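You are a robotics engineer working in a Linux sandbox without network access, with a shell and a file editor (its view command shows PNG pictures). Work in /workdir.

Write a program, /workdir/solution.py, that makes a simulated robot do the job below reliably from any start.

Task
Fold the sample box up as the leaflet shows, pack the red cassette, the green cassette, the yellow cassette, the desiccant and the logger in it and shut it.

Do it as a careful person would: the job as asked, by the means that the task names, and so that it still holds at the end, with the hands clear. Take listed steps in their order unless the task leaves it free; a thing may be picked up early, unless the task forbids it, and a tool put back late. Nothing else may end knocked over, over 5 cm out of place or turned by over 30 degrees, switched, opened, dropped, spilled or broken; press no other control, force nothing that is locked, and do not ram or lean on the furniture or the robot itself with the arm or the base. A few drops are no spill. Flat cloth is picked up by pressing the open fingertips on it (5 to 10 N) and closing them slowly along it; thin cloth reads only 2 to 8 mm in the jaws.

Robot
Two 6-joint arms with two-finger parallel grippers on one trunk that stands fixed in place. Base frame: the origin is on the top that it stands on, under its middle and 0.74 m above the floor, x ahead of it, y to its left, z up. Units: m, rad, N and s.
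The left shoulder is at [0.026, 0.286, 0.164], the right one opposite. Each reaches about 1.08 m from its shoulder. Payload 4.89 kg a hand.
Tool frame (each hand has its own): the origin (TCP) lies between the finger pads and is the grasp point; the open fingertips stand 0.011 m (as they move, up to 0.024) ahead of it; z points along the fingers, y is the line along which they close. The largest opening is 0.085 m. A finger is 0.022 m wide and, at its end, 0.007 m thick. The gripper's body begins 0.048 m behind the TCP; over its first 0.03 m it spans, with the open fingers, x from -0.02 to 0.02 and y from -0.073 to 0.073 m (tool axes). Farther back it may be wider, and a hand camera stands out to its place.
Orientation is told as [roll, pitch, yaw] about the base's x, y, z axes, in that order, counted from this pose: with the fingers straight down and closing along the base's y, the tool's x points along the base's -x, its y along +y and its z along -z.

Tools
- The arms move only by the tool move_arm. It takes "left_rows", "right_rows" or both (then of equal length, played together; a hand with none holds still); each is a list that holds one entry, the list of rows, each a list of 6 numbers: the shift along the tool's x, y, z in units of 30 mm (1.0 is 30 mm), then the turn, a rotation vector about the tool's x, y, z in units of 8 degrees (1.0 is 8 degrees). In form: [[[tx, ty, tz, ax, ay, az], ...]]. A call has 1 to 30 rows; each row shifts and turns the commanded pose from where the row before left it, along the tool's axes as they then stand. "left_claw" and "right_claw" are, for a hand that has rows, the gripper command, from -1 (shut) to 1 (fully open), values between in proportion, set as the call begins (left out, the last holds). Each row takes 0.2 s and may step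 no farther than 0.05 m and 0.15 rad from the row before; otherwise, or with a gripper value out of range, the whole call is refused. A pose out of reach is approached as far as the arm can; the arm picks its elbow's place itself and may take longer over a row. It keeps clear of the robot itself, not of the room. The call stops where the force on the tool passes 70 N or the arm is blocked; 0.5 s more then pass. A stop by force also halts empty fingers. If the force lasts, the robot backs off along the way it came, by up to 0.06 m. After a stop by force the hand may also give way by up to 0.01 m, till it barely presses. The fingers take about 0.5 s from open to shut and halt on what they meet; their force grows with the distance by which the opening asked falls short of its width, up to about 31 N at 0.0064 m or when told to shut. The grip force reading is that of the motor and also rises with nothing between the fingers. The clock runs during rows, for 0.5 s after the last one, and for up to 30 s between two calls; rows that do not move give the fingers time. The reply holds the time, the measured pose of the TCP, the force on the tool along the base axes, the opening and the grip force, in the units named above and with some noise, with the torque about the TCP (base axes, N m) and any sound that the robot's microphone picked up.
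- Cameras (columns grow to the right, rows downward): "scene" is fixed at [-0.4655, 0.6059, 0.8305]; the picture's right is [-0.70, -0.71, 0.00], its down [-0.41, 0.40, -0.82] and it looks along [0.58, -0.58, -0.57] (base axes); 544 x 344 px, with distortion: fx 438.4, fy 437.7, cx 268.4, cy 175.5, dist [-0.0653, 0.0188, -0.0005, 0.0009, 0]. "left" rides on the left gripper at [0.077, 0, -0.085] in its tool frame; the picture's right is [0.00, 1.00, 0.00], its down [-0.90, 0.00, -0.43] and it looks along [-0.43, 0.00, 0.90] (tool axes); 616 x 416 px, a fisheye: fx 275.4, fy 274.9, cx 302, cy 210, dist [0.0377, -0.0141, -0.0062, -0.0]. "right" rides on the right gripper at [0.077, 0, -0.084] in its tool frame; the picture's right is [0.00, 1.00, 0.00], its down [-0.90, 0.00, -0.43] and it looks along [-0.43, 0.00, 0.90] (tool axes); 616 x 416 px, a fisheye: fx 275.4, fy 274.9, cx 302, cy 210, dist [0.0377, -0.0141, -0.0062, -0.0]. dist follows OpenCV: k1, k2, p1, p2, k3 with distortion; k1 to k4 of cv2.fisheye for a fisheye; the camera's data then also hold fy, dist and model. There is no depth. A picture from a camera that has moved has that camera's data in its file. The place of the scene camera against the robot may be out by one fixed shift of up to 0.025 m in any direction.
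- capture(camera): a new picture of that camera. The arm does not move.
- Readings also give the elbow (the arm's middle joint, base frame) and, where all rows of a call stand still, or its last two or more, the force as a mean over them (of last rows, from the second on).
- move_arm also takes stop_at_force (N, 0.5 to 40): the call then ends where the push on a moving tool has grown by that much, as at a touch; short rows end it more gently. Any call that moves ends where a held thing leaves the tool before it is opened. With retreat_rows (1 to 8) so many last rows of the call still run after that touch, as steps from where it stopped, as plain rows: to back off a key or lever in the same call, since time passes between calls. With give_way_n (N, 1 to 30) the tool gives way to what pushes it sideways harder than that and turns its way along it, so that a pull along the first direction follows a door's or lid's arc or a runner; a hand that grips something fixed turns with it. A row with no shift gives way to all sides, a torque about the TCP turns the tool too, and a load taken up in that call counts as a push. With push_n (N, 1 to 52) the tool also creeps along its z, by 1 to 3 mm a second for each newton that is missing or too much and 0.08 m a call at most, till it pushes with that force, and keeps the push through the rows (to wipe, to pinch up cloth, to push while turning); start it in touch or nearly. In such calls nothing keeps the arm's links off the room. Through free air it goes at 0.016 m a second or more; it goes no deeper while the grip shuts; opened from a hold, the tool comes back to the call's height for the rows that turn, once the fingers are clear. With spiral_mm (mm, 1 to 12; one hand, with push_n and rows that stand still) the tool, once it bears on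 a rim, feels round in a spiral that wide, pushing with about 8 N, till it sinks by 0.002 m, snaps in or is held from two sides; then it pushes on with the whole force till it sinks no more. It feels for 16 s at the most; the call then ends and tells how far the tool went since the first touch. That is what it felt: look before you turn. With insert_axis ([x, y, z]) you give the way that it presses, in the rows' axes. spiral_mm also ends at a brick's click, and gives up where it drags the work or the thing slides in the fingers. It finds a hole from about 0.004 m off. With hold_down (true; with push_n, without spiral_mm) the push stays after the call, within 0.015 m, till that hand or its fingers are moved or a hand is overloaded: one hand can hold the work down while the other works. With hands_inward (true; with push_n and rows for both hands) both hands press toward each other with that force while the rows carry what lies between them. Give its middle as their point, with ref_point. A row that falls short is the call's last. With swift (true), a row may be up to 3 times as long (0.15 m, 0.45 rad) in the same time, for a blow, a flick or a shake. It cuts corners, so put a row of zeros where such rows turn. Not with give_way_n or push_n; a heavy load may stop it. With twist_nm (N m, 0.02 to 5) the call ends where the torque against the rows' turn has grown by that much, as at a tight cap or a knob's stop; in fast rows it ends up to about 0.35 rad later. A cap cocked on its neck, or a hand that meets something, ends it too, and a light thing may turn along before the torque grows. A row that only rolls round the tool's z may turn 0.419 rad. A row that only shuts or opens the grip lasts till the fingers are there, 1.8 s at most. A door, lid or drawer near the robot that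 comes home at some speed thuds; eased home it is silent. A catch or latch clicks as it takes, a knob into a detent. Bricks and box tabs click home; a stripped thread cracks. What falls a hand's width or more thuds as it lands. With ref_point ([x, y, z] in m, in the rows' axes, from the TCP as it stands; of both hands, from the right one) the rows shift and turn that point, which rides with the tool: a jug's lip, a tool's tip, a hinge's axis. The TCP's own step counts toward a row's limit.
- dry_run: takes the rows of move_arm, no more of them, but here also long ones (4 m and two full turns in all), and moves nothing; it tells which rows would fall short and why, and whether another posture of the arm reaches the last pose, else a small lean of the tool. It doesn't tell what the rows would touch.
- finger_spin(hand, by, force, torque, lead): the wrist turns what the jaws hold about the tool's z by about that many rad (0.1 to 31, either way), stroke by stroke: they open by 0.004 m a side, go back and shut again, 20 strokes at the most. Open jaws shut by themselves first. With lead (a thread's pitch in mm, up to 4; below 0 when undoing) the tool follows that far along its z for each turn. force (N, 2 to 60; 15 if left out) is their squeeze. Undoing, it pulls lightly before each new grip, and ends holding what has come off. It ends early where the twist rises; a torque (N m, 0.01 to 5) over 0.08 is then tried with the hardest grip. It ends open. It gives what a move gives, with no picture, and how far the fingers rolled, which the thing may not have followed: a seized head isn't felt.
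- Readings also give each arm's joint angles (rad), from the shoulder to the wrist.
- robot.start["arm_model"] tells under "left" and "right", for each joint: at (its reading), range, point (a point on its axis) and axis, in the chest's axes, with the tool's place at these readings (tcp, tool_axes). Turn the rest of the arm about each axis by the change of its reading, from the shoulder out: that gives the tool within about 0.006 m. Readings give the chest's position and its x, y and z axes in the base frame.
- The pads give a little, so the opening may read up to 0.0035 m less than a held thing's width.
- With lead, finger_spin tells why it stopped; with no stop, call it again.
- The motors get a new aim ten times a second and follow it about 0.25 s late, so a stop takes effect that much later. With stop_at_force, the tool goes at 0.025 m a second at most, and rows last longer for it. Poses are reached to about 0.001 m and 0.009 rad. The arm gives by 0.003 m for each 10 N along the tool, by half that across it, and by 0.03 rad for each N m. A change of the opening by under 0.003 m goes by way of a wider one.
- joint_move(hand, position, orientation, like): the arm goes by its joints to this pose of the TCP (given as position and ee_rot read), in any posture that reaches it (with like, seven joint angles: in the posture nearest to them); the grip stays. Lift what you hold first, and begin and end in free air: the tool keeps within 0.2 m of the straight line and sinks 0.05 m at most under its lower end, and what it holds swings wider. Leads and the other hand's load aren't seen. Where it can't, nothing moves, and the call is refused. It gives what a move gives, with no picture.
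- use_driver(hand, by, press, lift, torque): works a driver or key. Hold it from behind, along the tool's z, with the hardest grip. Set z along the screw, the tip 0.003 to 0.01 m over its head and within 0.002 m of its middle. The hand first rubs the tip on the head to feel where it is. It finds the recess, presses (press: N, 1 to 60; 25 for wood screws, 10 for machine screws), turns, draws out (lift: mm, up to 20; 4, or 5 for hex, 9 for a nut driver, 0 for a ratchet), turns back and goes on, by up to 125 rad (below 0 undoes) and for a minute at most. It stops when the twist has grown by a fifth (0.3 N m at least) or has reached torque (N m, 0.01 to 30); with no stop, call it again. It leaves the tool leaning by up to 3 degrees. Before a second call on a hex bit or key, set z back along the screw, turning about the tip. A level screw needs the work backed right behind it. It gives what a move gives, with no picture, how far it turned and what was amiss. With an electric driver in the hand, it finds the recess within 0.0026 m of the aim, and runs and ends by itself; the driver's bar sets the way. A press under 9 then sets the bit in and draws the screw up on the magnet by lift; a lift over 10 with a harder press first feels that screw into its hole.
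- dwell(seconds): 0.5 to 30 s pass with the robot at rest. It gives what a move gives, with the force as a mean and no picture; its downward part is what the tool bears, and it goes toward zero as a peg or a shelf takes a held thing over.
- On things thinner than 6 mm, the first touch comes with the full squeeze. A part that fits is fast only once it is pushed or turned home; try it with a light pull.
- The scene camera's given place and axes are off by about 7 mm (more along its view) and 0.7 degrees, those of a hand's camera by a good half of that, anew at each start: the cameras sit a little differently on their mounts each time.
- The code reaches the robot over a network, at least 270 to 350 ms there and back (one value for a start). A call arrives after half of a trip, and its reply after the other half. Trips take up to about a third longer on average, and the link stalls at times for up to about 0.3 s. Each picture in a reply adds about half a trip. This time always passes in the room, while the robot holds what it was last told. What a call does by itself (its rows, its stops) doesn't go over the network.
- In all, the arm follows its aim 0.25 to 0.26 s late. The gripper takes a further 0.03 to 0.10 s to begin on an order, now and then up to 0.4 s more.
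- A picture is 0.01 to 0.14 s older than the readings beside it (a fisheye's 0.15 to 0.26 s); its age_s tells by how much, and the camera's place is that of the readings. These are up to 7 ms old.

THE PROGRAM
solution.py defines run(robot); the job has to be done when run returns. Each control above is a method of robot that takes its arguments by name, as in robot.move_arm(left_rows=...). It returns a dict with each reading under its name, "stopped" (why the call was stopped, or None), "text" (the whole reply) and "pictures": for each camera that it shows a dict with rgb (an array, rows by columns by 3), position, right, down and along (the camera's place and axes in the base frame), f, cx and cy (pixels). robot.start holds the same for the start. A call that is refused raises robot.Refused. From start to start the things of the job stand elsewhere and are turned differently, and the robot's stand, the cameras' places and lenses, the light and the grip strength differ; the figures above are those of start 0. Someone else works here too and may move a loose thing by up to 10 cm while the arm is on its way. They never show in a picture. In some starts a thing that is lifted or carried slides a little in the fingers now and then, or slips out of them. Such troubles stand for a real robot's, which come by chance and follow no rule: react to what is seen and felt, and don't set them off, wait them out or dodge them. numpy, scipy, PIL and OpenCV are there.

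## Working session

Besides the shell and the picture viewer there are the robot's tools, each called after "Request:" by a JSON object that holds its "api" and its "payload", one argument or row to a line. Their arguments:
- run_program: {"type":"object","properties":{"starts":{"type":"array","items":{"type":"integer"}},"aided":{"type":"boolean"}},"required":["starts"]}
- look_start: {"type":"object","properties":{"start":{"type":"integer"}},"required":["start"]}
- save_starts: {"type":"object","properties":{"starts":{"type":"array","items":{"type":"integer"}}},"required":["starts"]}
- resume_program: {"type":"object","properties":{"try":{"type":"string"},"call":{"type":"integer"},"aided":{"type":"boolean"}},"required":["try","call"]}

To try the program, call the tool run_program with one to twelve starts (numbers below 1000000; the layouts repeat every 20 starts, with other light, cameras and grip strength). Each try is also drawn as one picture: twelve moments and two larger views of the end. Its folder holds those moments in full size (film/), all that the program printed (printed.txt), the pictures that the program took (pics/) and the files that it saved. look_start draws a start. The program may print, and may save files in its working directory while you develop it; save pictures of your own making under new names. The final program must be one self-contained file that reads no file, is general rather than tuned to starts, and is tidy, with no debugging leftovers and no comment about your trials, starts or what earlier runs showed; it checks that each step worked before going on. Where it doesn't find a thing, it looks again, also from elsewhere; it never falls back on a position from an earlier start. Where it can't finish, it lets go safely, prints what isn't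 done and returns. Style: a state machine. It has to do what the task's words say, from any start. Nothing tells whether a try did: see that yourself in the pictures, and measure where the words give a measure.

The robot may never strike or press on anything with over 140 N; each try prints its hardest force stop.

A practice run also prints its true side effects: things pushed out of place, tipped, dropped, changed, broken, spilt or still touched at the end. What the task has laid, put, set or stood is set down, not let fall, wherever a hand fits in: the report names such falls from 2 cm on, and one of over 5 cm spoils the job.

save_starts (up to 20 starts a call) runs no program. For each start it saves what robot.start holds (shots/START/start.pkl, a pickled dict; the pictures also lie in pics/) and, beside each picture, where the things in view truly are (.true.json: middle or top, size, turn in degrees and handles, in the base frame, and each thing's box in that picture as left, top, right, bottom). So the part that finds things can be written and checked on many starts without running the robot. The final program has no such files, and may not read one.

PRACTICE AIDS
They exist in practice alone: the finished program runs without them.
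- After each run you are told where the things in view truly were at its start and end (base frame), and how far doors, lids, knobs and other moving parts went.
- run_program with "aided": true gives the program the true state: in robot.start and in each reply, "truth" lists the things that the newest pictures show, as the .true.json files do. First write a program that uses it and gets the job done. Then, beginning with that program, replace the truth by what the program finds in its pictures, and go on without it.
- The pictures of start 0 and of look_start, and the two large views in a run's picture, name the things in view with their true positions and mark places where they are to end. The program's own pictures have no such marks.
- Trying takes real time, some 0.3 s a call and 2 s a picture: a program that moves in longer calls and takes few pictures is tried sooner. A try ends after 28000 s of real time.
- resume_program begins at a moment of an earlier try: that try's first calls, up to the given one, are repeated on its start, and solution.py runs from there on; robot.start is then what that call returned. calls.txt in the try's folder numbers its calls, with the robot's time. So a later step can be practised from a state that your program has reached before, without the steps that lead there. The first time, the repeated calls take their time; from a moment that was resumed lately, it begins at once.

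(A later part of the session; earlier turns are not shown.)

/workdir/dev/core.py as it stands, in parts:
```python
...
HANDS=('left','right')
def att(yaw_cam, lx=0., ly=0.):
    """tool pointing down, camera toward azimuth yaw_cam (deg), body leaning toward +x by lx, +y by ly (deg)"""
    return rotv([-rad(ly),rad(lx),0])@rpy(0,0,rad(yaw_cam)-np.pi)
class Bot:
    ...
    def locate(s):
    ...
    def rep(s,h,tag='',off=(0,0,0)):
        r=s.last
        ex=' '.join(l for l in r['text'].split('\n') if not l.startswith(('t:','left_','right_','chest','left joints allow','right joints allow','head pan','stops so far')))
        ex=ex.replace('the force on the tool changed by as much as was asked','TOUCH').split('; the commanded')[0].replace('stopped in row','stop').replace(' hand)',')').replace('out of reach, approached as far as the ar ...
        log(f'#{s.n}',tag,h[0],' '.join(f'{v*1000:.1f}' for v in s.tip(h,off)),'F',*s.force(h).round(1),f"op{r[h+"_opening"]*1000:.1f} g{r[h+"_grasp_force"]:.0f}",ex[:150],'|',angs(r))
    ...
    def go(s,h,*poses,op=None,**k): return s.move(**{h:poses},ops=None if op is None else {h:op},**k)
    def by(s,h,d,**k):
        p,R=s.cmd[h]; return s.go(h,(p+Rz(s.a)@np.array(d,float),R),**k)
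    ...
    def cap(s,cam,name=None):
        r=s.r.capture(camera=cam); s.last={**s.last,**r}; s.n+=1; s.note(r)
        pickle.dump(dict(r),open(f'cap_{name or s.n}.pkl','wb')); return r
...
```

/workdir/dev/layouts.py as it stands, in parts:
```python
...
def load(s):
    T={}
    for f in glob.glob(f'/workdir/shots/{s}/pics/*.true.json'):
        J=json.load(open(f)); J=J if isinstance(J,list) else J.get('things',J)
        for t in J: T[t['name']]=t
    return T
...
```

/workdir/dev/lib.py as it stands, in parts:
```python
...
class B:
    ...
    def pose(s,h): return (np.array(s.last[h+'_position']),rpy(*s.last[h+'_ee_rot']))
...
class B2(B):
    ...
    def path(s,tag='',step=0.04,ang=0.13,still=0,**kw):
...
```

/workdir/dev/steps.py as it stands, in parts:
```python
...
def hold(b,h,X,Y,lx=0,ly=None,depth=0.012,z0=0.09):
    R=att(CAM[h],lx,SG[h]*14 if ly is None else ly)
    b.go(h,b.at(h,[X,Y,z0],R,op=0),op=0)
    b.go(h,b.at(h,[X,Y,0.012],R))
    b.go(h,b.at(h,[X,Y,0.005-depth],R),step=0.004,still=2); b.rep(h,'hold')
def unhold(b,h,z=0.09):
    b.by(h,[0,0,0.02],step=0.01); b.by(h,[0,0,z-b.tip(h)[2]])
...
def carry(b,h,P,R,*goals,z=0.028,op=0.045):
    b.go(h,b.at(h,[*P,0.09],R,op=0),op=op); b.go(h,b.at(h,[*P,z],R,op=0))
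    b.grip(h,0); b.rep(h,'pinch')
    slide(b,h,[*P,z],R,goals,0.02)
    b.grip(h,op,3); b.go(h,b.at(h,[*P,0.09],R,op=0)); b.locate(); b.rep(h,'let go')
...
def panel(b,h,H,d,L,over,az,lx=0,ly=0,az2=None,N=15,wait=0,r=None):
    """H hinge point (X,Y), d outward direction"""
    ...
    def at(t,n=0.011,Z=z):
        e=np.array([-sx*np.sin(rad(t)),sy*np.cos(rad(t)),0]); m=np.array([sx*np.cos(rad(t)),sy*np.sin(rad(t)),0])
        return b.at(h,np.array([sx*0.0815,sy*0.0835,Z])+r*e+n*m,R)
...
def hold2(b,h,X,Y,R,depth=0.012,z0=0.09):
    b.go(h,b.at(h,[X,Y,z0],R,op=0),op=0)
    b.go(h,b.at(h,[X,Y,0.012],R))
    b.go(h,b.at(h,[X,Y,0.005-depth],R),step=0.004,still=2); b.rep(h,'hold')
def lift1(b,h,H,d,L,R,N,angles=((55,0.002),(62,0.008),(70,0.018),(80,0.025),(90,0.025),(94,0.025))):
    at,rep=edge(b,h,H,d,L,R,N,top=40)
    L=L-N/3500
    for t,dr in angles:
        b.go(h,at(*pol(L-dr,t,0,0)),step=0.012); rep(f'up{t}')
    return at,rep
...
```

```bash
cd /workdir; cat dev/steps.py; cat last.sh; cat dev/show.py
```

```text
from core import *
CAM={'left':90,'right':-90}; SG={'left':1,'right':-1}
OTHER={'left':'right','right':'left'}
def hold(b,h,X,Y,lx=0,ly=None,depth=0.012,z0=0.09):
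    R=att(CAM[h],lx,SG[h]*14 if ly is None else ly)
    b.go(h,b.at(h,[X,Y,z0],R,op=0),op=0)
    b.go(h,b.at(h,[X,Y,0.012],R))
    b.go(h,b.at(h,[X,Y,0.005-depth],R),step=0.004,still=2); b.rep(h,'hold')
def unhold(b,h,z=0.09):
    b.by(h,[0,0,0.02],step=0.01); b.by(h,[0,0,z-b.tip(h)[2]])
def slide(b,h,P,R,goals,step=0.012):
    poses=[]
    for x,y,a1 in goals:
        c0,a0=b.c.copy(),b.a
        for t in np.linspace(0,1,5)[1:]:
            b.c=c0+(np.array([x,y,0])-c0)*t; b.a=a0+(a1-a0)*t; poses.append(b.at(h,P,R))
    b.go(h,*poses,step=step,still=1); b.rep(h,'slid')
def drag(b,h,P,R,*goals,op=0.085,depth=0.006):
    b.go(h,b.at(h,[*P,0.09],R,op=op),op=op)
    b.go(h,b.at(h,[*P,0.012],R))
    z=0.003-depth
    b.go(h,b.at(h,[*P,z],R),step=0.005,still=2)
    slide(b,h,[*P,z],R,goals)
    b.go(h,b.at(h,[*P,0.012],R),step=0.01); b.go(h,b.at(h,[*P,0.09],R)); b.locate()
def carry(b,h,P,R,*goals,z=0.028,op=0.045):
    b.go(h,b.at(h,[*P,0.09],R,op=0),op=op); b.go(h,b.at(h,[*P,z],R,op=0))
    b.grip(h,0); b.rep(h,'pinch')
    slide(b,h,[*P,z],R,goals,0.02)
    b.grip(h,op,3); b.go(h,b.at(h,[*P,0.09],R,op=0)); b.locate(); b.rep(h,'let go')
def corner(R,d):
    """fingertip point (tool axes) that leads when the hand moves along -d"""
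    ex=R.T@(-d); dn=R.T@[0,0,-1.]
    sg=lambda v:np.clip(v/0.05,-1,1)
    return np.array([0.011*sg(ex[0]+0*dn[0]) if abs(ex[0])>0.05 else 0.011*sg(dn[0]),0.007*sg(ex[1]) if abs(ex[1])>0.05 else 0.007*sg(dn[1]),0])
def edge(b,h,H,d,L,R,N,top=35):
    H=np.array([*H,0.]); d=np.array([*d,0.])
    at=lambda u,Z,R=R:b.at(h,H+d*u+[0,0,Z],R,corner(R,d))
    rep=lambda t:b.rep(h,t,corner(Rz(-b.a)@b.cmd[h][1],d))
    b.go(h,at(L+0.007,0.09),op=0); b.go(h,at(L+0.007,0.006))
    b.go(h,at(L+0.007,-0.002),step=0.002,still=1)
    q=L-N/3500
    for i in range(4):
        b.go(h,at(q,-0.002),step=0.003,still=2); rep('edge'); F=b.force(h)@d
        if F>N-2: break
        q-=(N-F)/3500
    b.go(h,*[at(q*np.cos(rad(t)),q*np.sin(rad(t))) for t in range(0,top+1,5)],step=0.01,still=0); rep('arc')
    return at,rep
def panel(b,h,H,d,L,over,az,lx=0,ly=0,az2=None,N=15,wait=0,r=None):
    """H hinge point (X,Y), d outward direction"""
    at,rep=edge(b,h,H,d,L,att(az,lx,ly),N,top=40)
    R=att(az if az2 is None else az2,lx,ly)
    r=r or L-0.011
    b.go(h,at(L+0.008,0.028),at(L+0.008,0.015,R),at(L+0.008,0.0025,R),step=0.015,still=1); rep('rel')
    arc=lambda t:at(r*np.cos(rad(t))+0.0015*np.sin(rad(t)),0.0015+r*np.sin(rad(t))-0.0015*np.cos(rad(t)),R)
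    b.go(h,at(L-0.003,0.0025,R),*[arc(t) for t in np.linspace(25,over,int((over-25)/10)+2)],step=0.01,still=2); rep('over')
    if wait: b.dwell(wait)
    b.go(h,*[arc(t) for t in np.linspace(over,100,4)],at(0.015,r+0.005,R),at(0.02,0.09,R),step=0.015); rep('done')
def ear(b,h,sx,sy,over=170,z=0.018,r=0.042,R=None):
    R=att(CAM[h]) if R is None else R
    def at(t,n=0.011,Z=z):
        e=np.array([-sx*np.sin(rad(t)),sy*np.cos(rad(t)),0]); m=np.array([sx*np.cos(rad(t)),sy*np.sin(rad(t)),0])
        return b.at(h,np.array([sx*0.0815,sy*0.0835,Z])+r*e+n*m,R)
    b.go(h,at(0,0.035,0.09),op=0); b.go(h,at(0,0.035)); 
    b.go(h,*[at(t) for t in np.linspace(0,over,15)],step=0.012,still=5); b.rep(h,'ear')
    b.go(h,*[at(t) for t in np.linspace(over,80,5)],at(80,0.015,0.09),step=0.02); b.rep(h,'eardone')
def pol(r,t,u0=0,z0=0.0015): return (u0+r*np.cos(rad(t)),z0+r*np.sin(rad(t)))
def front(b,h='left'):
    Y0=0.0865; L=0.1045; R=att(90,5)
    at,rep=edge(b,h,(0,Y0),(0,1),L,R,9,top=30)
    b.go(h,at(0.078,0.055),at(0.069,0.055),step=0.008,still=2); rep('up')
    R=att(0,5)
    b.go(h,at(0.1,0.045),at(0.115,0.035),at(0.115,0.02,R),at(0.115,0.006,R),step=0.015); rep('rel')
    b.go(h,at(0.105,0.006,R),*[at(*pol(r,t),R) for r,t in ((0.095,15),(0.089,30),(0.086,45),(0.085,60),(0.085,75),(0.085,90),(0.085,105),(0.085,112))],step=0.01,still=2); rep('up')
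    b.go(h,at(0,0.09,R),at(0.05,0.085,R),at(0.08,0.07,R),step=0.02); rep('back')
def earhold(b,h='right',depth=0.006):
    R=att(-90)
    b.go(h,b.at(h,[0,-0.0835,0.09],R,op=0.085),op=0.085); b.rep(h,'above')
    b.go(h,b.at(h,[0,-0.0835,0.056],R),step=0.008,still=1); b.rep(h,'ears')
    b.go(h,b.at(h,[0,-0.0835,0.05-depth],R),step=0.004,still=2); b.rep(h,'ears')
def roll(b,h='left',op=0.05):
    Y0=0.0865; R=att(0)
    offA=lambda op,e=0.007:R.T@[0,-(op/2+e),0]
    A=lambda u,z,op,e=0.007:b.at(h,[0,Y0+u,z],R,offA(op,e),op)
    b.go(h,A(0.07,0.06,op),op=op,still=3); b.rep(h,'open',offA(op))
    b.go(h,*[A(*pol(0.085,t),op) for t in (60,75,90)],*[A(*pol(0.037,t,-0.003,0.052),op) for t in (110,130,150,170)],step=0.01); b.rep(h,'over',offA(op))
    for t,o in ((190,0.05),(205,0.045),(220,0.04),(235,0.032),(250,0.024),(260,0.016),(270,0.008),(270,0)):
        u,z=pol(0.034,t,-0.0075,0.052)
        b.go(h,A(u,z,max(o,0.008),0),op=o,step=0.005,still=2); b.rep(h,f'A{t}',offA(o,0))
    b.go(h,b.cmd[h],op=0.04,still=2); b.rep(h,'opened'); b.by(h,[0,0,0.08]); b.rep(h,'up')
def raise2(b,h='right',drop=0.022,t0=11):
    R=att(-90,5); d=np.array([0,-1.,0])
    at=lambda u,Z,R=R:b.at(h,np.array([0,-0.0865-u,Z]),R,corner(R,d))
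    rep=lambda t:b.rep(h,t,corner(R,d))
    u,z=pol(0.2135,t0)
    b.go(h,at(u+0.012,0.2),at(u+0.012,z-drop),op=0); rep('low')
    b.go(h,at(u,z-drop),step=0.005)
    for t in (20,30,40,50,60,70,80,90,100):
        u,z=pol(0.2135,t); b.go(h,at(u,z-drop),step=0.012); rep(f'up{t}')
    return at,rep
def hold2(b,h,X,Y,R,depth=0.012,z0=0.09):
    b.go(h,b.at(h,[X,Y,z0],R,op=0),op=0)
    b.go(h,b.at(h,[X,Y,0.012],R))
    b.go(h,b.at(h,[X,Y,0.005-depth],R),step=0.004,still=2); b.rep(h,'hold')
def lift1(b,h,H,d,L,R,N,angles=((55,0.002),(62,0.008),(70,0.018),(80,0.025),(90,0.025),(94,0.025))):
    at,rep=edge(b,h,H,d,L,R,N,top=40)
    L=L-N/3500
    for t,dr in angles:
        b.go(h,at(*pol(L-dr,t,0,0)),step=0.012); rep(f'up{t}')
    return at,rep
def swing(b,h='left',X=0.03,lx=12):
    R=att(90,lx); L=0.1745
    at,rep=lift1(b,h,(X,-0.0865),(0,1),L,R,10,((48,0.001),(55,0.003),(62,0.008),(70,0.016),(80,0.02),(91,0.02)))
    b.cap('scene'); rep('')
    b.go(h,*[at(*pol(L-0.018,t,0,0)) for t in (80,70,60,50,40)],at(0.17,0.09),at(0.19,0.09),step=0.012,still=1); rep('down')
    return at,rep
#!/bin/bash
d=$(ls -d /workdir/runs/*/ | sort -V | tail -1); echo $d; cat $d/log.txt | sed "s/ \(${2:-XX}\)=-\?[0-9]*//g" | cut -c1-${1:-220}; tail -1 $d/calls.txt
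import cv2,glob,numpy as np,sys,os
d=sorted(glob.glob('/workdir/runs/*/'),key=lambda p:int(os.path.basename(p[:-1]).split('_')[0]))[-1]
a=sys.argv[1:]
if a and not a[0].lstrip('-').isdigit(): d='/workdir/runs/'+a.pop(0)+'/'
f=sorted(glob.glob(d+'pics/*.png'),key=lambda p:int(os.path.basename(p).split('_')[0]))
f=[f[int(i)] for i in a] if a else f[-2:]
print(f)
W=900 if len(f)<=4 else 616
ims=[cv2.resize(cv2.imread(x),(W,int(W*416/616)),interpolation=cv2.INTER_CUBIC) for x in f]
n=2 if len(f)<=4 else 3
while len(ims)%n and len(ims)>1: ims.append(ims[0]*0)
cv2.imwrite('/workdir/v/b.png',np.vstack([np.hstack(ims[i:i+n]) for i in range(0,len(ims),n)]))
```

View /workdir/start0/pics/000_scene.png

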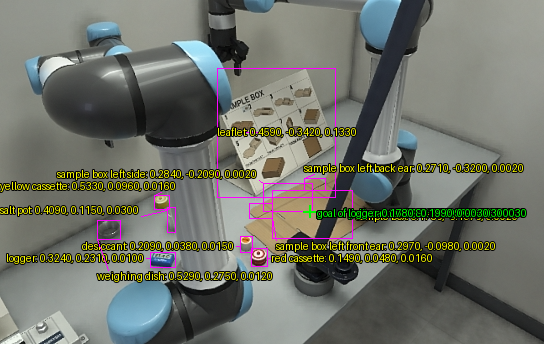

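```bash
cd /workdir; ls v; ls runs/044_start11 runs/044_start11/pics runs/044_start11/film; cat runs/044_start11/log.txt | cut -c1-250; cat runs/039_start11/solution.py runs/040_start11/solution.py
```

```text
a.png
all_scene_0.png
all_scene_1.png
b.png
o0.png
o1.png
o2.png
o3.png
s0.png
runs/044_start11:
calls.txt
cap_1.pkl
cap_11.pkl
cap_15.pkl
cap_27.pkl
cap_29.pkl
cap_3.pkl
cap_33.pkl
film
film.png
log.txt
pics
printed.txt
solution.py

runs/044_start11/film:
00_258s.png
01_273s.png
02_273s.png
03_281s.png
04_297s.png
05_297s.png
06_300s.png
07_300s.png
08_305s.png
09_316s.png
10_316s.png
11_316s.png

runs/044_start11/pics:
176_right.json
176_right.png
178_right.json
178_right.png
187_left.json
187_left.png
191_scene.json
191_scene.png
204_scene.json
204_scene.png
206_scene.json
206_scene.png
210_scene.json
210_scene.png
#1  l -0.6 199.3 148.7 F -0.0 -0.4 -0.7 op0.1 g30 taken | B(167,-16,1) FW=90 IW=86 LBE=83 LFE=90 LS=91 RBE=84 RFE=90 RS=92 WT=93
#6 pinch l 81.1 -30.6 28.8 F 0.7 -0.5 0.3 op2.8 g33  | B(167,-16,1) FW=90 IW=86 LBE=83 LS=91 RBE=84 RS=92 WT=93
#7 slid l 81.2 -30.4 29.2 F 0.5 -0.5 0.3 op2.8 g34  | B(168,100,0) FW=90 IW=86 LBE=83 LS=90 RBE=84 RS=92 WT=93
#9 let go l 81.8 -31.1 93.1 F 0.5 0.2 -0.3 op44.9 g0  | B(168,100,0) FW=90 IW=86 LBE=83 LS=90 RBE=84 RS=92 WT=93
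#14 hold r 29.7 -240.1 2.4 F -7.7 -1.2 36.0 op0.1 g28  | B(168,100,0) FW=90 IW=86 LBE=83 WT=93
#19 edge l 30.8 88.7 -0.1 F 0.2 20.7 6.5 op0.0 g31  | B(168,98,0) FW=91 IW=86 LS=90 WT=93
#20 arc l 30.8 45.3 111.5 F 0.1 5.1 2.6 op0.0 g29  | B(168,78,0,tilt40) BW=38 FW=89 IW=86 LS=89 LID=2 WT=93
#21 up48 l 30.7 27.7 128.8 F 0.5 4.3 2.6 op0.0 g31  | B(168,69,0,tilt48) BW=47 FW=89 IW=86 LS=89 LID=1 WT=93
#22 up55 l 29.0 10.2 139.2 F 0.9 0.6 -0.1 op0.0 g30  | B(168,60,0,tilt56) BW=50 FW=89 IW=86 LS=89 LID=6 WT=93
#23 up62 l 28.8 -10.4 145.7 F 0.0 0.7 -0.6 op0.0 g31  | B(168,49,0,tilt64) FW=89 IW=86 LBE=87 LS=89 LID=9 WT=93
#24 up70 l 29.5 -34.2 147.3 F -0.4 0.5 0.9 op0.0 g29  | B(168,37,0,tilt72) FW=89 IW=86 LBE=88 LS=89 LID=10 WT=93
#25 up80 l 29.5 -60.8 150.3 F 1.1 1.7 -0.1 op0.0 g29  | B(169,24,0,tilt81) FW=89 IW=86 LBE=88 LS=89 LID=11 WT=93
#26 up91 l 28.8 -90.0 152.6 F 0.3 0.6 -0.3 op0.0 g28  | B(169,9,0,tilt91) FW=89 IW=86 LBE=89 LS=89 LID=12 WT=93
#27  l 28.8 -90.0 152.6 F 0.3 0.6 -0.3 op0.0 g28 taken | B(169,9,0,tilt91) BW=79 FW=89 IW=86 LBE=89 LS=89 LID=12 WT=93
#28 down l 29.4 103.4 90.8 F -0.9 0.7 -0.7 op0.0 g32  | B(168,90,0,tilt26) BW=26 FW=89 IW=87 LBE=87 WT=93
#29  l 29.4 103.4 90.8 F -0.9 0.7 -0.7 op0.0 g32 taken | B(168,90,0,tilt26) BW=26 FW=89 IW=87 LBE=87 WT=93
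#31 flat l 29.7 82.0 53.6 F 0.4 0.8 0.3 op0.0 g32  | B(168,98,0) FW=89 IW=87 LS=90 WT=93
#32 up l 28.6 22.1 142.7 F 0.2 0.4 0.0 op0.0 g31  | B(168,98,0) FW=89 IW=87 LS=90 WT=93
#33  l 28.6 22.1 142.7 F 0.2 0.4 0.0 op0.0 g31 taken | B(168,98,0) FW=89 IW=87 LS=90 WT=93
import sys; sys.path.insert(0,'/workdir/dev')
from steps import *
def run(robot):
    b=Bot(robot); b.op={'left':0.0,'right':0.085}; b.cap('right'); b.locate(); b.rep('left')
    b.go('right',(np.array([0.2,-0.15,0.22]),att(-90)),op=0); b.cap('right'); b.locate()
    carry(b,'left',(0.0815,0.0),att(90),(0.165,0.11,0),(0.138,0.11,0))
    b.go('left',(np.array([0.27,0.0,0.2]),att(150)),op=0)
    b.go('right',(np.array([0.15,-0.13,0.2]),att(-90)),op=0); b.cap('right'); b.locate()
    hold(b,'right',-0.04,-0.232,lx=-6,ly=0); b.cap('left'); b.locate()
    panel(b,'left',(0.077,-0.228),(1,0),0.04,165,180,0,10,90,wait=5)
    unhold(b,'right',0.12)
    b.go('right',b.at('right',[-0.14,-0.232,0.12],att(-180))); b.cap('left'); b.locate()
    hold(b,'left',0.035,-0.228,lx=8); b.locate()
    panel(b,'right',(-0.077,-0.232),(-1,0),0.04,165,-180,0,-4,wait=5)
    unhold(b,'left'); b.go('right',b.at('right',[-0.04,-0.26,0.2],att(-90))); b.cap('left'); b.cap('right'); b.locate(); b.rep('left')
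import sys; sys.path.insert(0,'/workdir/dev')
from steps import *
def run(robot):
    b=Bot(robot); b.op={'left':0.0,'right':0.0}; b.cap('right'); b.locate(); b.rep('left')
    carry(b,'left',(0.0815,0.0),att(90),(0.17,0.11,0),(0.175,0.18,0))
    hold(b,'left',0,-0.165,lx=4,ly=10); b.cap('right'); b.locate()
    panel(b,'right',(0,-0.30),(0,-1),0.04,165,-90,5,0,wait=5)
    unhold(b,'left',0.12); b.cap('right'); b.locate()
    b.go('left',b.at('left',[0.035,0.03,0.12],att(0,12)))
    R=att(0,12); b.go('left',b.at('left',[0.035,0.03,0.012],R)); b.go('left',b.at('left',[0.035,0.03,-0.005],R),step=0.004,still=2); b.rep('left','hold')
    b.cap('scene');b.cap('left');b.cap('right'); b.rep('left')
```

```bash
cd /workdir; python - <<'E'
import cv2,numpy as np
ims=[cv2.imread(f'v/o{i}.png') for i in range(4)]
print([i.shape for i in ims])
E
python dev/show.py 044_start11 -3 -1; python -c "
import pickle,json
r=pickle.load(open('/workdir/runs/044_start11/cap_33.pkl','rb'))
for t in r['truth']: print(t)
"; grep -n '' runs/044_start11/calls.txt | tail -48 | cut -c1-120
```

```text
[(800, 1600, 3), (800, 1600, 3), (800, 1600, 3), (800, 1600, 3)]
['/workdir/runs/044_start11/pics/204_scene.png', '/workdir/runs/044_start11/pics/210_scene.png']
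{'name': 'sample box', 'centre': [0.168, 0.098, 0.002], 'size': [0.163, 0.173, 0.003], 'yaw': -180.0, 'tilt': 0, 'foot_top_z': [0.0, 0.003]}
{'name': 'red cassette', 'centre': [0.44, 0.359, 0.016], 'size': [0.041, 0.041, 0.032], 'yaw': -123.0, 'tilt': 0, 'foot_top_z': [0.0, 0.032]}
{'name': 'sample box inside', 'top': [0.168, 0.097, 0.003], 'size': [0.136, 0.136], 'yaw': -180.0}
{'name': 'green cassette', 'centre': [0.416, 0.028, 0.016], 'size': [0.041, 0.041, 0.032], 'yaw': -44.0, 'tilt': 0, 'foot_top_z': [0.0, 0.032]}
{'name': 'yellow cassette', 'centre': [0.335, 0.054, 0.016], 'size': [0.041, 0.041, 0.032], 'yaw': -41.0, 'tilt': 0, 'foot_top_z': [0.0, 0.032]}
{'name': 'desiccant', 'centre': [0.335, 0.224, 0.015], 'size': [0.03, 0.03, 0.03], 'yaw': 68.0, 'tilt': 0, 'foot_top_z': [0.0, 0.03]}
{'name': 'logger', 'centre': [0.575, 0.084, 0.01], 'size': [0.056, 0.034, 0.02], 'yaw': 126.0, 'tilt': 0, 'foot_top_z': [0.0, 0.02]}
{'name': 'sample box lid', 'centre': [0.169, -0.12, 0.001], 'moves': 'turns', 'axis': [-1.0, 0.0, 0.0], 'pivot': [0.169, -0.038, 0.001], 'now': 0.0, 'shut_open': [90.0, 0.0]}
{'name': 'sample box left lid wing', 'centre': [0.265, -0.123, 0.002], 'handles': [[0.28, -0.134, 0.002]], 'moves': 'turns', 'axis': [0.0, -1.0, 0.0], 'pivot': [0.246, -0.12, 0.001], 'now': 0.3, 'shut_open': [90.0, 0.0]}
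{'name': 'sample box lid flap', 'centre': [0.169, -0.222, 0.001], 'handles': [[0.169, -0.235, 0.002]], 'moves': 'turns', 'axis': [-1.0, 0.0, 0.0], 'pivot': [0.169, -0.201, 0.001], 'now': 0.2, 'shut_open': [90.0, 0.0]}
{'name': 'sample box right lid wing', 'centre': [0.073, -0.123, 0.002], 'handles': [[0.058, -0.135, 0.002]], 'moves': 'turns', 'axis': [0.0, 1.0, 0.0], 'pivot': [0.092, -0.12, 0.001], 'now': 0.1, 'shut_open': [90.0, 0.0]}
{'name': 'sample box wall top', 'centre': [0.168, 0.182, 0.051], 'moves': 'turns', 'axis': [1.0, 0.0, 0.0], 'pivot': [0.168, 0.185, 0.052], 'now': 92.6, 'shut_open': [90.0, 0.0]}
{'name': 'sample box back wall', 'centre': [0.169, -0.013, 0.002], 'moves': 'turns', 'axis': [-1.0, 0.0, 0.0], 'pivot': [0.169, 0.012, 0.002], 'now': -0.0, 'shut_open': [90.0, 0.0]}
{'name': 'sample box left side', 'centre': [0.25, 0.098, 0.027], 'moves': 'turns', 'axis': [0.0, -1.0, 0.0], 'pivot': [0.25, 0.098, 0.002], 'now': 89.5, 'shut_open': [90.0, 0.0]}
{'name': 'sample box inner wall', 'centre': [0.168, 0.178, 0.027], 'handles': [[0.168, 0.178, 0.01]], 'moves': 'turns', 'axis': [1.0, 0.0, 0.0], 'pivot': [0.168, 0.179, 0.051], 'now': 86.6, 'shut_open': [90.0, 0.0]}
{'name': 'sample box front wall', 'centre': [0.168, 0.185, 0.027], 'moves': 'turns', 'axis': [1.0, 0.0, 0.0], 'pivot': [0.168, 0.185, 0.002], 'now': 89.4, 'shut_open': [90.0, 0.0]}
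122:122 238.7 s capture
123:123 240.5 s move_arm
124:124 241.7 s move_arm
125:125 241.9 s capture
126:126 243.5 s move_arm
127:127 245.7 s move_arm
128:128 247.3 s move_arm
129:129 248.9 s move_arm
130:130 250.5 s move_arm
131:131 251.5 s move_arm
132:132 255.0 s move_arm
133:133 255.2 s capture
134:134 256.6 s move_arm
135:135 258.0 s move_arm
136:136 259.8 s move_arm
137:137 260.0 s capture
138:138 262.0 s move_arm
139:139 262.3 s capture
140:140 264.8 s move_arm
141:141 266.0 s move_arm
142:142 268.1 s move_arm
143:143 270.7 s move_arm
144:144 272.7 s move_arm
145:145 273.9 s move_arm
146:146 275.5 s move_arm
147:147 275.8 s capture
148:148 277.3 s move_arm
149:149 278.5 s move_arm
150:150 280.7 s move_arm
151:151 281.0 s capture
152:152 282.3 s move_arm
153:153 283.8 s move_arm
154:154 285.6 s move_arm
155:155 287.6 s move_arm
156:156 291.8 s move_arm
157:157 292.9 s move_arm
158:158 294.1 s move_arm
159:159 295.3 s move_arm
160:160 296.5 s move_arm
161:161 297.9 s move_arm
162:162 299.3 s move_arm
163:163 299.6 s capture
164:164 305.1 s move_arm
165:165 305.4 s capture
166:166 307.8 s move_arm
167:167 312.0 s move_arm
168:168 315.3 s move_arm
169:169 315.6 s capture
```

View /workdir/v/b.png

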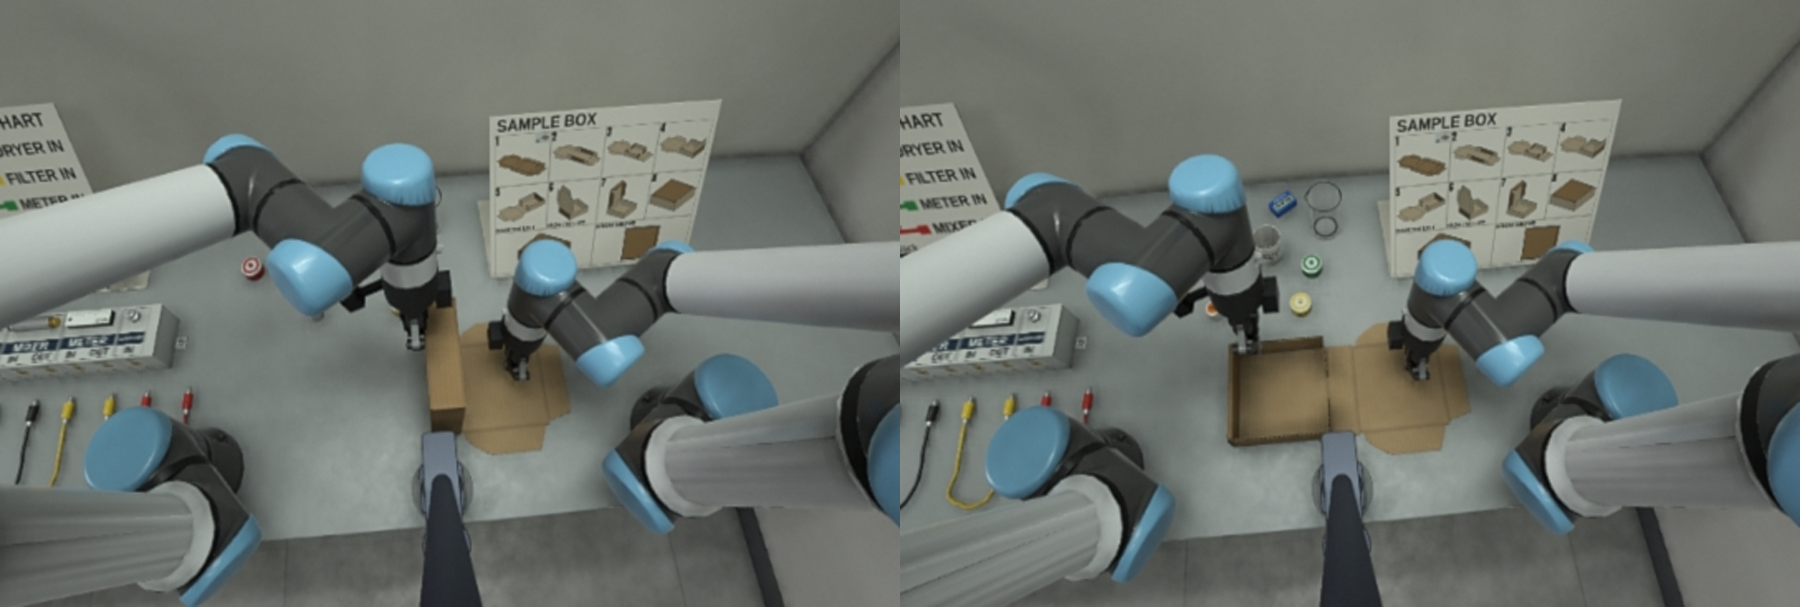

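View /workdir/v/o0.png

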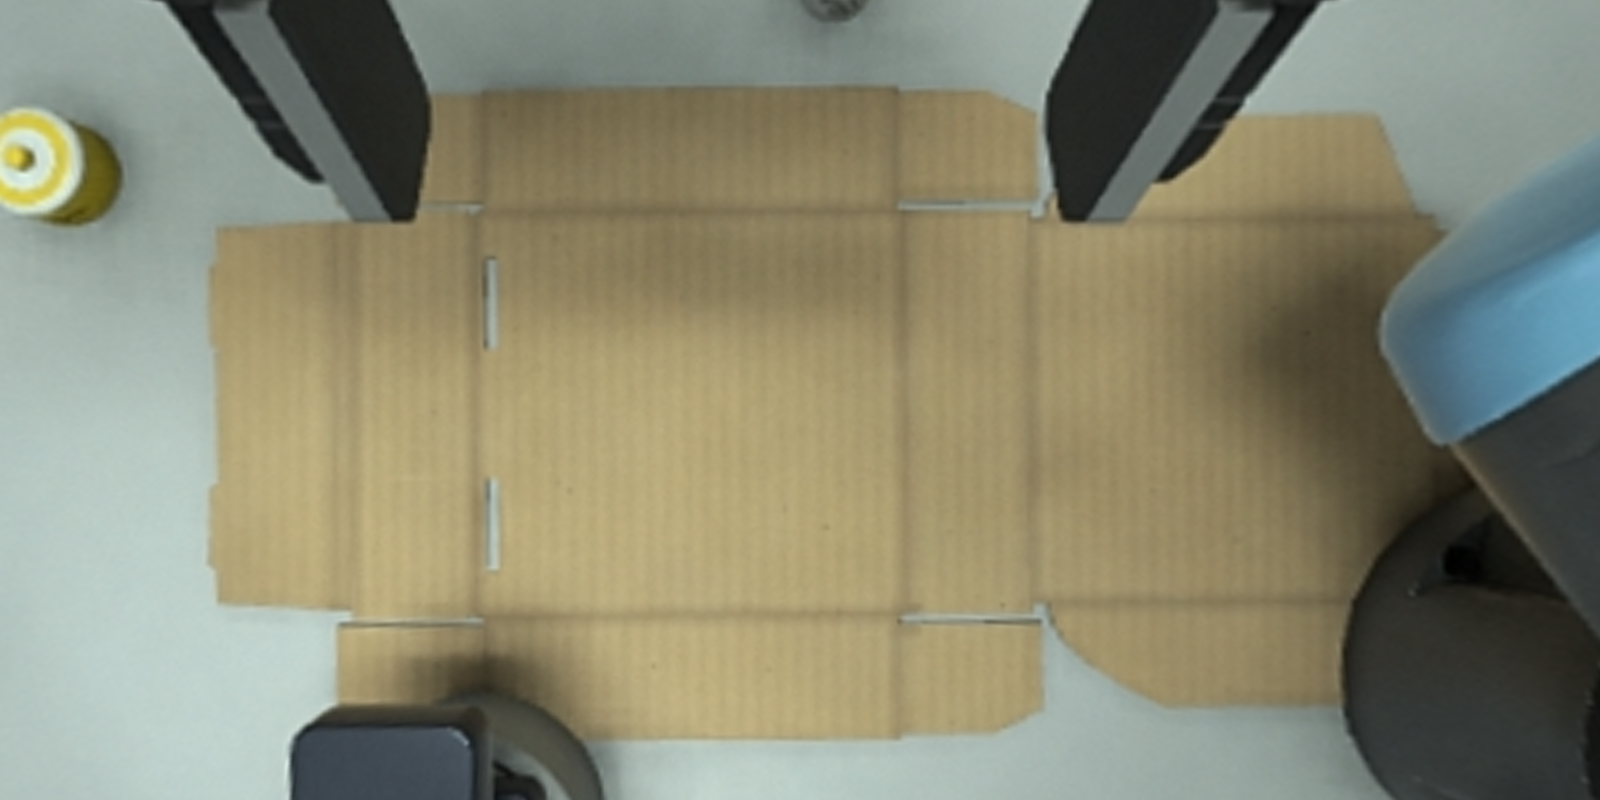

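```bash
cd /workdir; cat > solution.py <<'E'
import sys; sys.path.insert(0,'/workdir/dev')
from steps import *
def run(robot):
    b=Bot(robot); b.op={'left':0.0,'right':0.0}; b.cap('scene'); b.locate(); b.rep('left')
    b.by('right',[0,0,0.03],step=0.01); b.by('right',[0,0,0.12]); b.sync=None
    b.cmd={h:b.pose(h) for h in HANDS}; b.cap('right'); b.locate(); b.rep('right')
    carry(b,'left',(0.0815,-0.03),att(90),(0.138,0.11,0))
    b.go('left',(np.array([0.27,0.0,0.2]),att(150)),op=0); b.cap('scene'); b.locate()
    hold2(b,'right',-0.05,-0.232,att(-90,-10,0)); b.cap('left'); b.locate()
    panel(b,'left',(0.077,-0.228),(1,0),0.04,160,180,0,10,90,wait=5)
    unhold(b,'right',0.12)
    b.go('right',b.at('right',[-0.14,-0.232,0.12],att(-180))); b.cap('left'); b.locate()
    hold(b,'left',0.035,-0.228,lx=8); b.locate()
    panel(b,'right',(-0.077,-0.232),(-1,0),0.04,160,-180,0,-4,wait=5)
    unhold(b,'left',0.12); b.go('right',b.at('right',[-0.04,-0.26,0.2],att(-90))); b.cap('left'); b.cap('right'); b.locate(); b.rep('left')
E
```

```text
(no output)
```

Request:
{"api": "resume_program", "payload": {
  "try": "044_start11",
  "call": 168,
  "aided": true
}}

```text
start 11: the program ran to its end; ended at 407 s after 46 calls; force stops 0; side effects: none; picture: runs/045_start11/film.png
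truly, at the start (base frame, m): sample box middle [0.149, -0.244, 0.002], turned -163.0 degrees; red cassette middle [0.44, 0.359, 0.016], turned -123.0 degrees; sample box inside top [0.149, -0.246, 0.003], turned -163.0 degrees; green cassette middle [0.416, 0.028, 0.016], turned -44.0 degrees; yellow cassette middle [0.335, 0.054, 0.016], turned -41.0 degrees; desiccant middle [0.335, 0.224, 0.015], turned 68.0 degrees; logger middle [0.575, 0.084, 0.01], turned 126.0 degrees; leaflet middle [0.48, -0.339, 0.133], turned -89.0 degrees; salt pot middle [0.459, 0.115, 0.03], turned -79.0 degrees; weighing dish middle [0.579, 0.275, 0.012], turned -95.0 degrees; spare beaker middle [0.518, -0.005, 0.048], turned -93.0 degrees; sample box left back ear middle [0.283, -0.32, 0.002], turned to 0.0 degrees (shut 90.0, open 0.0); sample box left side middle [0.251, -0.213, 0.002], turned to 0.0 degrees (shut 90.0, open 0.0); sample box left lid wing middle [0.306, -0.428, 0.002], turned to 0.0 degrees (shut 90.0, open 0.0); sample box left front ear middle [0.218, -0.106, 0.002], turned to -0.0 degrees (shut 90.0, open 0.0); sample box back wall middle [0.182, -0.351, 0.002], turned to -0.0 degrees (shut 90.0, open 0.0)
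truly, at the end (base frame, m): sample box middle [0.143, 0.11, 0.002], turned 179.0 degrees; red cassette middle [0.44, 0.359, 0.016], turned -123.0 degrees; sample box inside top [0.143, 0.108, 0.003], turned 179.0 degrees; green cassette middle [0.416, 0.028, 0.016], turned -44.0 degrees; yellow cassette middle [0.335, 0.054, 0.016], turned -41.0 degrees; desiccant middle [0.335, 0.224, 0.015], turned 68.0 degrees; logger middle [0.575, 0.084, 0.01], turned 126.0 degrees; sample box left lid wing middle [0.219, -0.112, 0.026], turned to 88.4 degrees (shut 90.0, open 0.0); sample box lid middle [0.141, -0.108, 0.007], turned to -1.1 degrees (shut 90.0, open 0.0); sample box right lid wing middle [0.064, -0.11, 0.026], turned to 90.3 degrees (shut 90.0, open 0.0); sample box lid flap middle [0.14, -0.21, 0.01], turned to 0.3 degrees (shut 90.0, open 0.0); sample box left back ear middle [0.196, 0.025, 0.026], turned to 86.7 degrees (shut 90.0, open 0.0); sample box back wall middle [0.142, -0.002, 0.003], turned to 3.0 degrees (shut 90.0, open 0.0); sample box right back ear middle [0.089, 0.026, 0.027], turned to 87.0 degrees (shut 90.0, open 0.0); sample box left side middle [0.225, 0.109, 0.027], turned to 90.1 degrees (shut 90.0, open 0.0); sample box right side middle [0.062, 0.111, 0.027], turned to 89.7 degrees (shut 90.0, open 0.0)
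truly, parts that move: sample box left back ear turns from 90 (shut) to 0 (open) degrees: 0 at the start, 0 to 88.8 on the way, 86.7 at the end; sample box left side turns from 90 (shut) to 0 (open) degrees: 0 at the start, 0 to 91.3 on the way, 90.1 at the end; sample box left lid wing turns from 90 (shut) to 0 (open) degrees: 0 at the start, 0 to 150.7 on the way, 88.4 at the end; sample box left front ear turns from 90 (shut) to 0 (open) degrees: -0 at the start, -0 to -0 on the way, -0 at the end; sample box back wall turns from 90 (shut) to 0 (open) degrees: -0 at the start, -0.3 to 50 on the way, 3 at the end; sample box wall top turns from 90 (shut) to 0 (open) degrees: 92.9 at the start, 92.5 to 92.9 on the way, 92.5 at the end; sample box right side turns from 90 (shut) to 0 (open) degrees: 91.5 at the start, 89.7 to 91.5 on the way, 89.7 at the end; sample box inner wall turns from 90 (shut) to 0 (open) degrees: 86.3 at the start, 86.3 to 86.6 on the way, 86.6 at the end
```

```bash
cd /workdir; ./last.sh 220 'FW\|IW\|WT\|LS\|RS\|LBE\|RBE\|LFE\|RFE'
```

```text
/workdir/runs/045_start11/
#1  l 28.2 23.6 142.7 F -0.0 -0.4 -0.7 op0.3 g32 taken | B(168,98,0)
#4  r 29.5 -242.9 144.7 F 0.1 -0.4 -0.1 op0.1 g32 taken | B(168,99,0)
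#7 pinch l 84.2 -29.5 27.5 F 0.8 -1.0 -0.3 op2.8 g34  | B(171,99,0) BW=1
#8 slid l 83.4 -29.6 28.4 F 0.6 0.1 -0.8 op2.8 g34  | B(140,110,0) BW=1
#10 let go l 81.1 -31.3 92.0 F 0.0 -0.1 -0.5 op44.6 g0  | B(140,110,0) BW=2 LID=-1
#15 hold r -50.9 -230.2 2.0 F -3.4 -5.4 34.0 op0.1 g29  | B(140,110,0,tilt2) BW=2
#20 edge l 118.5 -228.8 -1.0 F 16.8 1.3 3.4 op0.0 g29  | B(141,110,0,tilt2) BW=2
#21 arc l 109.9 -228.4 24.4 F 13.1 1.9 3.9 op0.0 g29  | B(140,110,0,tilt2) BW=2 LW=37
#22 rel l 125.9 -228.9 1.8 F -0.2 -0.2 0.5 op0.0 g32  | B(140,110,0,tilt2) BW=2 LW=14
#23 over l 51.7 -228.9 14.2 F -0.2 -0.5 5.6 op0.0 g31  | B(140,110,0,tilt2) BW=2 LW=150
#25 done l 99.0 -229.1 89.8 F 0.0 -0.4 0.0 op0.0 g31  | B(140,110,0,tilt2) BW=2 LW=88
#32 hold l 36.0 -229.3 4.5 F -5.9 7.7 34.2 op0.0 g29  | B(141,110,0,tilt2) BW=2 LW=88
#36 edge r -117.8 -230.8 -0.7 F -17.3 -3.4 12.9 op0.1 g29  | B(143,109,0,tilt3) BW=2 LW=88
#37 arc r -110.2 -232.0 20.1 F -16.1 -1.7 4.0 op0.1 g29  | B(144,109,0,tilt3) BW=2 LW=88 RW=30
#38 rel r -125.7 -231.8 -0.1 F 0.6 -0.2 0.1 op0.1 g31  | B(144,109,0,tilt3) BW=2 LW=88 RW=10
#39 over r -50.8 -230.8 12.5 F -0.5 1.3 6.0 op0.1 g28  | B(146,108,0,tilt3) BW=2 LW=88 RW=153
#41 done r -97.0 -231.4 88.0 F -0.4 0.4 0.8 op0.1 g32  | B(146,108,0,tilt3) BW=2 LW=88 RW=90
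#46  l 35.9 -229.8 119.9 F -1.2 -0.4 -0.5 op0.0 g31 taken | B(143,110,-1) BW=3 LW=88 LID=-1 RW=90
214 406.6 s capture
```

```bash
cd /workdir; cat > solution.py <<'E'
import sys; sys.path.insert(0,'/workdir/dev')
from steps import *
def run(robot):
    b=Bot(robot); b.op={'left':0.0,'right':0.0}; b.cap('right'); b.cap('scene'); b.locate(); b.rep('left')
    carry(b,'left',(0.0815,-0.03),att(90),(0.175,0.13,0))
    hold(b,'left',0,-0.165,lx=4,ly=10); b.cap('scene'); b.locate()
    panel(b,'right',(0.02,-0.30),(0,-1),0.04,165,-90,12,0,wait=5)
    unhold(b,'left',0.12); b.cap('scene'); b.locate()
    R=att(0,12); hold2(b,'left',0.035,0.03,R,z0=0.12); b.cap('scene'); b.locate()
    at,rep=lift1(b,'right',(0.02,-0.0865),(0,-1),0.215,att(-90,12),8,((48,0.001),(55,0.003),(62,0.008),(70,0.016),(80,0.02),(91,0.02)))
    b.cap('scene'); rep('')
E
```

```text
(no output)
```

Request:
{"api": "resume_program", "payload": {
  "try": "045_start11",
  "call": 214,
  "aided": true
}}

```text
start 11: the program ran to its end; ended at 481 s after 42 calls; force stops 0; side effects: sample box is still touched; sample box lid is still touched; picture: runs/046_start11/film.png
truly, at the start (base frame, m): sample box middle [0.149, -0.244, 0.002], turned -163.0 degrees; red cassette middle [0.44, 0.359, 0.016], turned -123.0 degrees; sample box inside top [0.149, -0.246, 0.003], turned -163.0 degrees; green cassette middle [0.416, 0.028, 0.016], turned -44.0 degrees; yellow cassette middle [0.335, 0.054, 0.016], turned -41.0 degrees; desiccant middle [0.335, 0.224, 0.015], turned 68.0 degrees; logger middle [0.575, 0.084, 0.01], turned 126.0 degrees; leaflet middle [0.48, -0.339, 0.133], turned -89.0 degrees; salt pot middle [0.459, 0.115, 0.03], turned -79.0 degrees; weighing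 dish middle [0.579, 0.275, 0.012], turned -95.0 degrees; spare beaker middle [0.518, -0.005, 0.048], turned -93.0 degrees; sample box left back ear middle [0.283, -0.32, 0.002], turned to 0.0 degrees (shut 90.0, open 0.0); sample box left side middle [0.251, -0.213, 0.002], turned to 0.0 degrees (shut 90.0, open 0.0); sample box left lid wing middle [0.306, -0.428, 0.002], turned to 0.0 degrees (shut 90.0, open 0.0); sample box left front ear middle [0.218, -0.106, 0.002], turned to -0.0 degrees (shut 90.0, open 0.0); sample box back wall middle [0.182, -0.351, 0.002], turned to -0.0 degrees (shut 90.0, open 0.0)
truly, at the end (base frame, m): sample box middle [0.178, 0.131, 0.001], turned 180.0 degrees; red cassette middle [0.44, 0.359, 0.016], turned -123.0 degrees; sample box inside top [0.178, 0.13, 0.003], turned 180.0 degrees; green cassette middle [0.416, 0.028, 0.016], turned -44.0 degrees; yellow cassette middle [0.335, 0.054, 0.016], turned -41.0 degrees; desiccant middle [0.335, 0.224, 0.015], turned 68.0 degrees; logger middle [0.575, 0.084, 0.01], turned 126.0 degrees; sample box lid flap middle [0.178, 0.072, 0.211], turned to 92.9 degrees (shut 90.0, open 0.0); sample box left side middle [0.26, 0.131, 0.027], turned to 89.5 degrees (shut 90.0, open 0.0); sample box inner wall middle [0.178, 0.211, 0.027], turned to 86.8 degrees (shut 90.0, open 0.0); sample box front wall middle [0.178, 0.218, 0.027], turned to 89.4 degrees (shut 90.0, open 0.0); sample box wall top middle [0.178, 0.215, 0.051], turned to 92.4 degrees (shut 90.0, open 0.0); sample box lid middle [0.178, 0.046, 0.133], turned to 9.1 degrees (shut 90.0, open 0.0); sample box left lid wing middle [0.256, 0.065, 0.135], turned to 88.3 degrees (shut 90.0, open 0.0); sample box right side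 middle [0.096, 0.132, 0.027], turned to 89.5 degrees (shut 90.0, open 0.0); sample box back wall middle [0.178, 0.043, 0.027], turned to 84.9 degrees (shut 90.0, open 0.0)
truly, parts that move: sample box left back ear turns from 90 (shut) to 0 (open) degrees: 0 at the start, 0 to 89.3 on the way, 89.3 at the end; sample box left side turns from 90 (shut) to 0 (open) degrees: 0 at the start, 0 to 90.3 on the way, 89.5 at the end; sample box left lid wing turns from 90 (shut) to 0 (open) degrees: 0 at the start, 0 to 150.7 on the way, 88.3 at the end; sample box left front ear turns from 90 (shut) to 0 (open) degrees: -0 at the start, -0 to -0 on the way, -0 at the end; sample box back wall turns from 90 (shut) to 0 (open) degrees: -0 at the start, -0 to 84.9 on the way, 84.9 at the end; sample box lid turns from 90 (shut) to 0 (open) degrees: 0 at the start, -1.3 to 9.4 on the way, 9.1 at the end; sample box lid flap turns from 90 (shut) to 0 (open) degrees: 0.2 at the start, 0 to 157.2 on the way, 92.9 at the end; sample box right lid wing turns from 90 (shut) to 0 (open) degrees: 0.1 at the start, 0.1 to 153.8 on the way, 90.3 at the end
```

```bash
cd /workdir; ./last.sh 220 'FW\|IW\|WT\|LS\|RS\|LBE\|RBE\|LFE\|RFE'; python dev/show.py -2 -1
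```

```text
/workdir/runs/046_start11/
#2  l 36.0 -229.9 119.8 F 0.4 -0.2 1.6 op0.2 g32 taken | B(143,110,-1) BW=3 LW=88 LID=-1 RW=90
#5 pinch l 80.7 -28.3 27.2 F -0.8 -1.4 0.2 op2.7 g34  | B(143,110,-1) BW=3 LW=88 RW=90
#6 slid l 81.8 -28.1 27.2 F -0.1 0.0 0.6 op2.7 g33  | B(175,131,0) BW=3 LW=88 RW=90
#8 let go l 81.9 -29.5 93.6 F -0.6 0.3 0.6 op44.6 g0  | B(175,131,0) BW=3 LW=88 RW=90
#11 hold l -1.3 -164.1 3.7 F -7.5 2.0 30.1 op0.2 g28  | B(175,131,0,tilt3) BW=3 LW=88 RW=90
#16 edge r 20.8 -341.0 -1.1 F 1.5 -18.2 5.4 op0.1 g29  | B(176,131,0,tilt3) BW=3 LW=88 RW=90
#17 arc r 20.9 -331.2 25.3 F -0.2 -12.8 6.2 op0.1 g29  | B(176,131,0,tilt3) BW=3 LW=88 FLAP=39 RW=90
#18 rel r 21.0 -346.7 2.5 F -0.2 0.2 -0.3 op0.1 g31  | B(176,131,0,tilt3) BW=3 LW=88 FLAP=15 RW=90
#19 over r 20.2 -272.2 12.5 F 1.2 -0.3 2.1 op0.1 g31  | B(176,132,0,tilt3) BW=3 LW=88 FLAP=157 RW=90
#21 done r 19.5 -320.8 90.8 F -0.0 0.2 -0.3 op0.1 g31  | B(176,132,0,tilt3) BW=3 LW=88 FLAP=93 RW=90
#27 hold l 35.4 31.7 4.0 F -9.2 3.1 37.7 op0.2 g29  | B(176,132,0) BW=4 LW=88 FLAP=93
#32 edge r 20.5 -300.6 -1.0 F -0.2 -3.7 0.8 op0.1 g28  | B(177,132,0) LW=88 LID=-1 FLAP=94
#33 edge r 20.5 -300.6 -1.0 F 0.6 -3.6 0.3 op0.1 g29  | B(177,132,0) LW=88 LID=-1 FLAP=94
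#34 edge r 20.5 -300.4 -1.0 F 0.2 -11.8 5.0 op0.1 g29  | B(177,132,0) LW=88 LID=-1 FLAP=95
#35 arc r 19.3 -249.4 136.9 F 0.2 -1.2 -0.2 op0.1 g31  | B(178,132,0) LW=88 LID=4 FLAP=93
#36 up48 r 19.1 -228.3 158.4 F -0.1 0.4 0.3 op0.1 g32  | B(178,132,0) LW=88 LID=5 FLAP=93
#37 up55 r 18.3 -206.5 172.6 F 0.2 -1.6 -0.4 op0.1 g32  | B(178,132,0) LW=88 LID=7 FLAP=93
#38 up62 r 18.8 -183.1 181.9 F -0.6 -1.3 0.7 op0.1 g31  | B(178,132,0) LW=88 LID=8 FLAP=93
#39 up70 r 19.9 -153.9 185.6 F -0.3 -0.5 0.6 op0.1 g28  | B(178,132,0) LW=88 LID=9 FLAP=93
#40 up80 r 19.4 -120.7 190.6 F -0.5 -0.5 0.6 op0.1 g29  | B(178,132,0) LW=88 LID=9 FLAP=93
#41 up91 r 19.3 -83.7 192.9 F -0.9 0.2 -0.3 op0.1 g31  | B(178,131,0) LW=88 LID=9 FLAP=93
#42  r 19.3 -83.7 192.9 F -0.9 0.2 -0.3 op0.1 g31 taken | B(178,131,0) LW=88 LID=9 FLAP=93
256 480.6 s capture
['/workdir/runs/046_start11/pics/293_scene.png', '/workdir/runs/046_start11/pics/307_scene.png']
```

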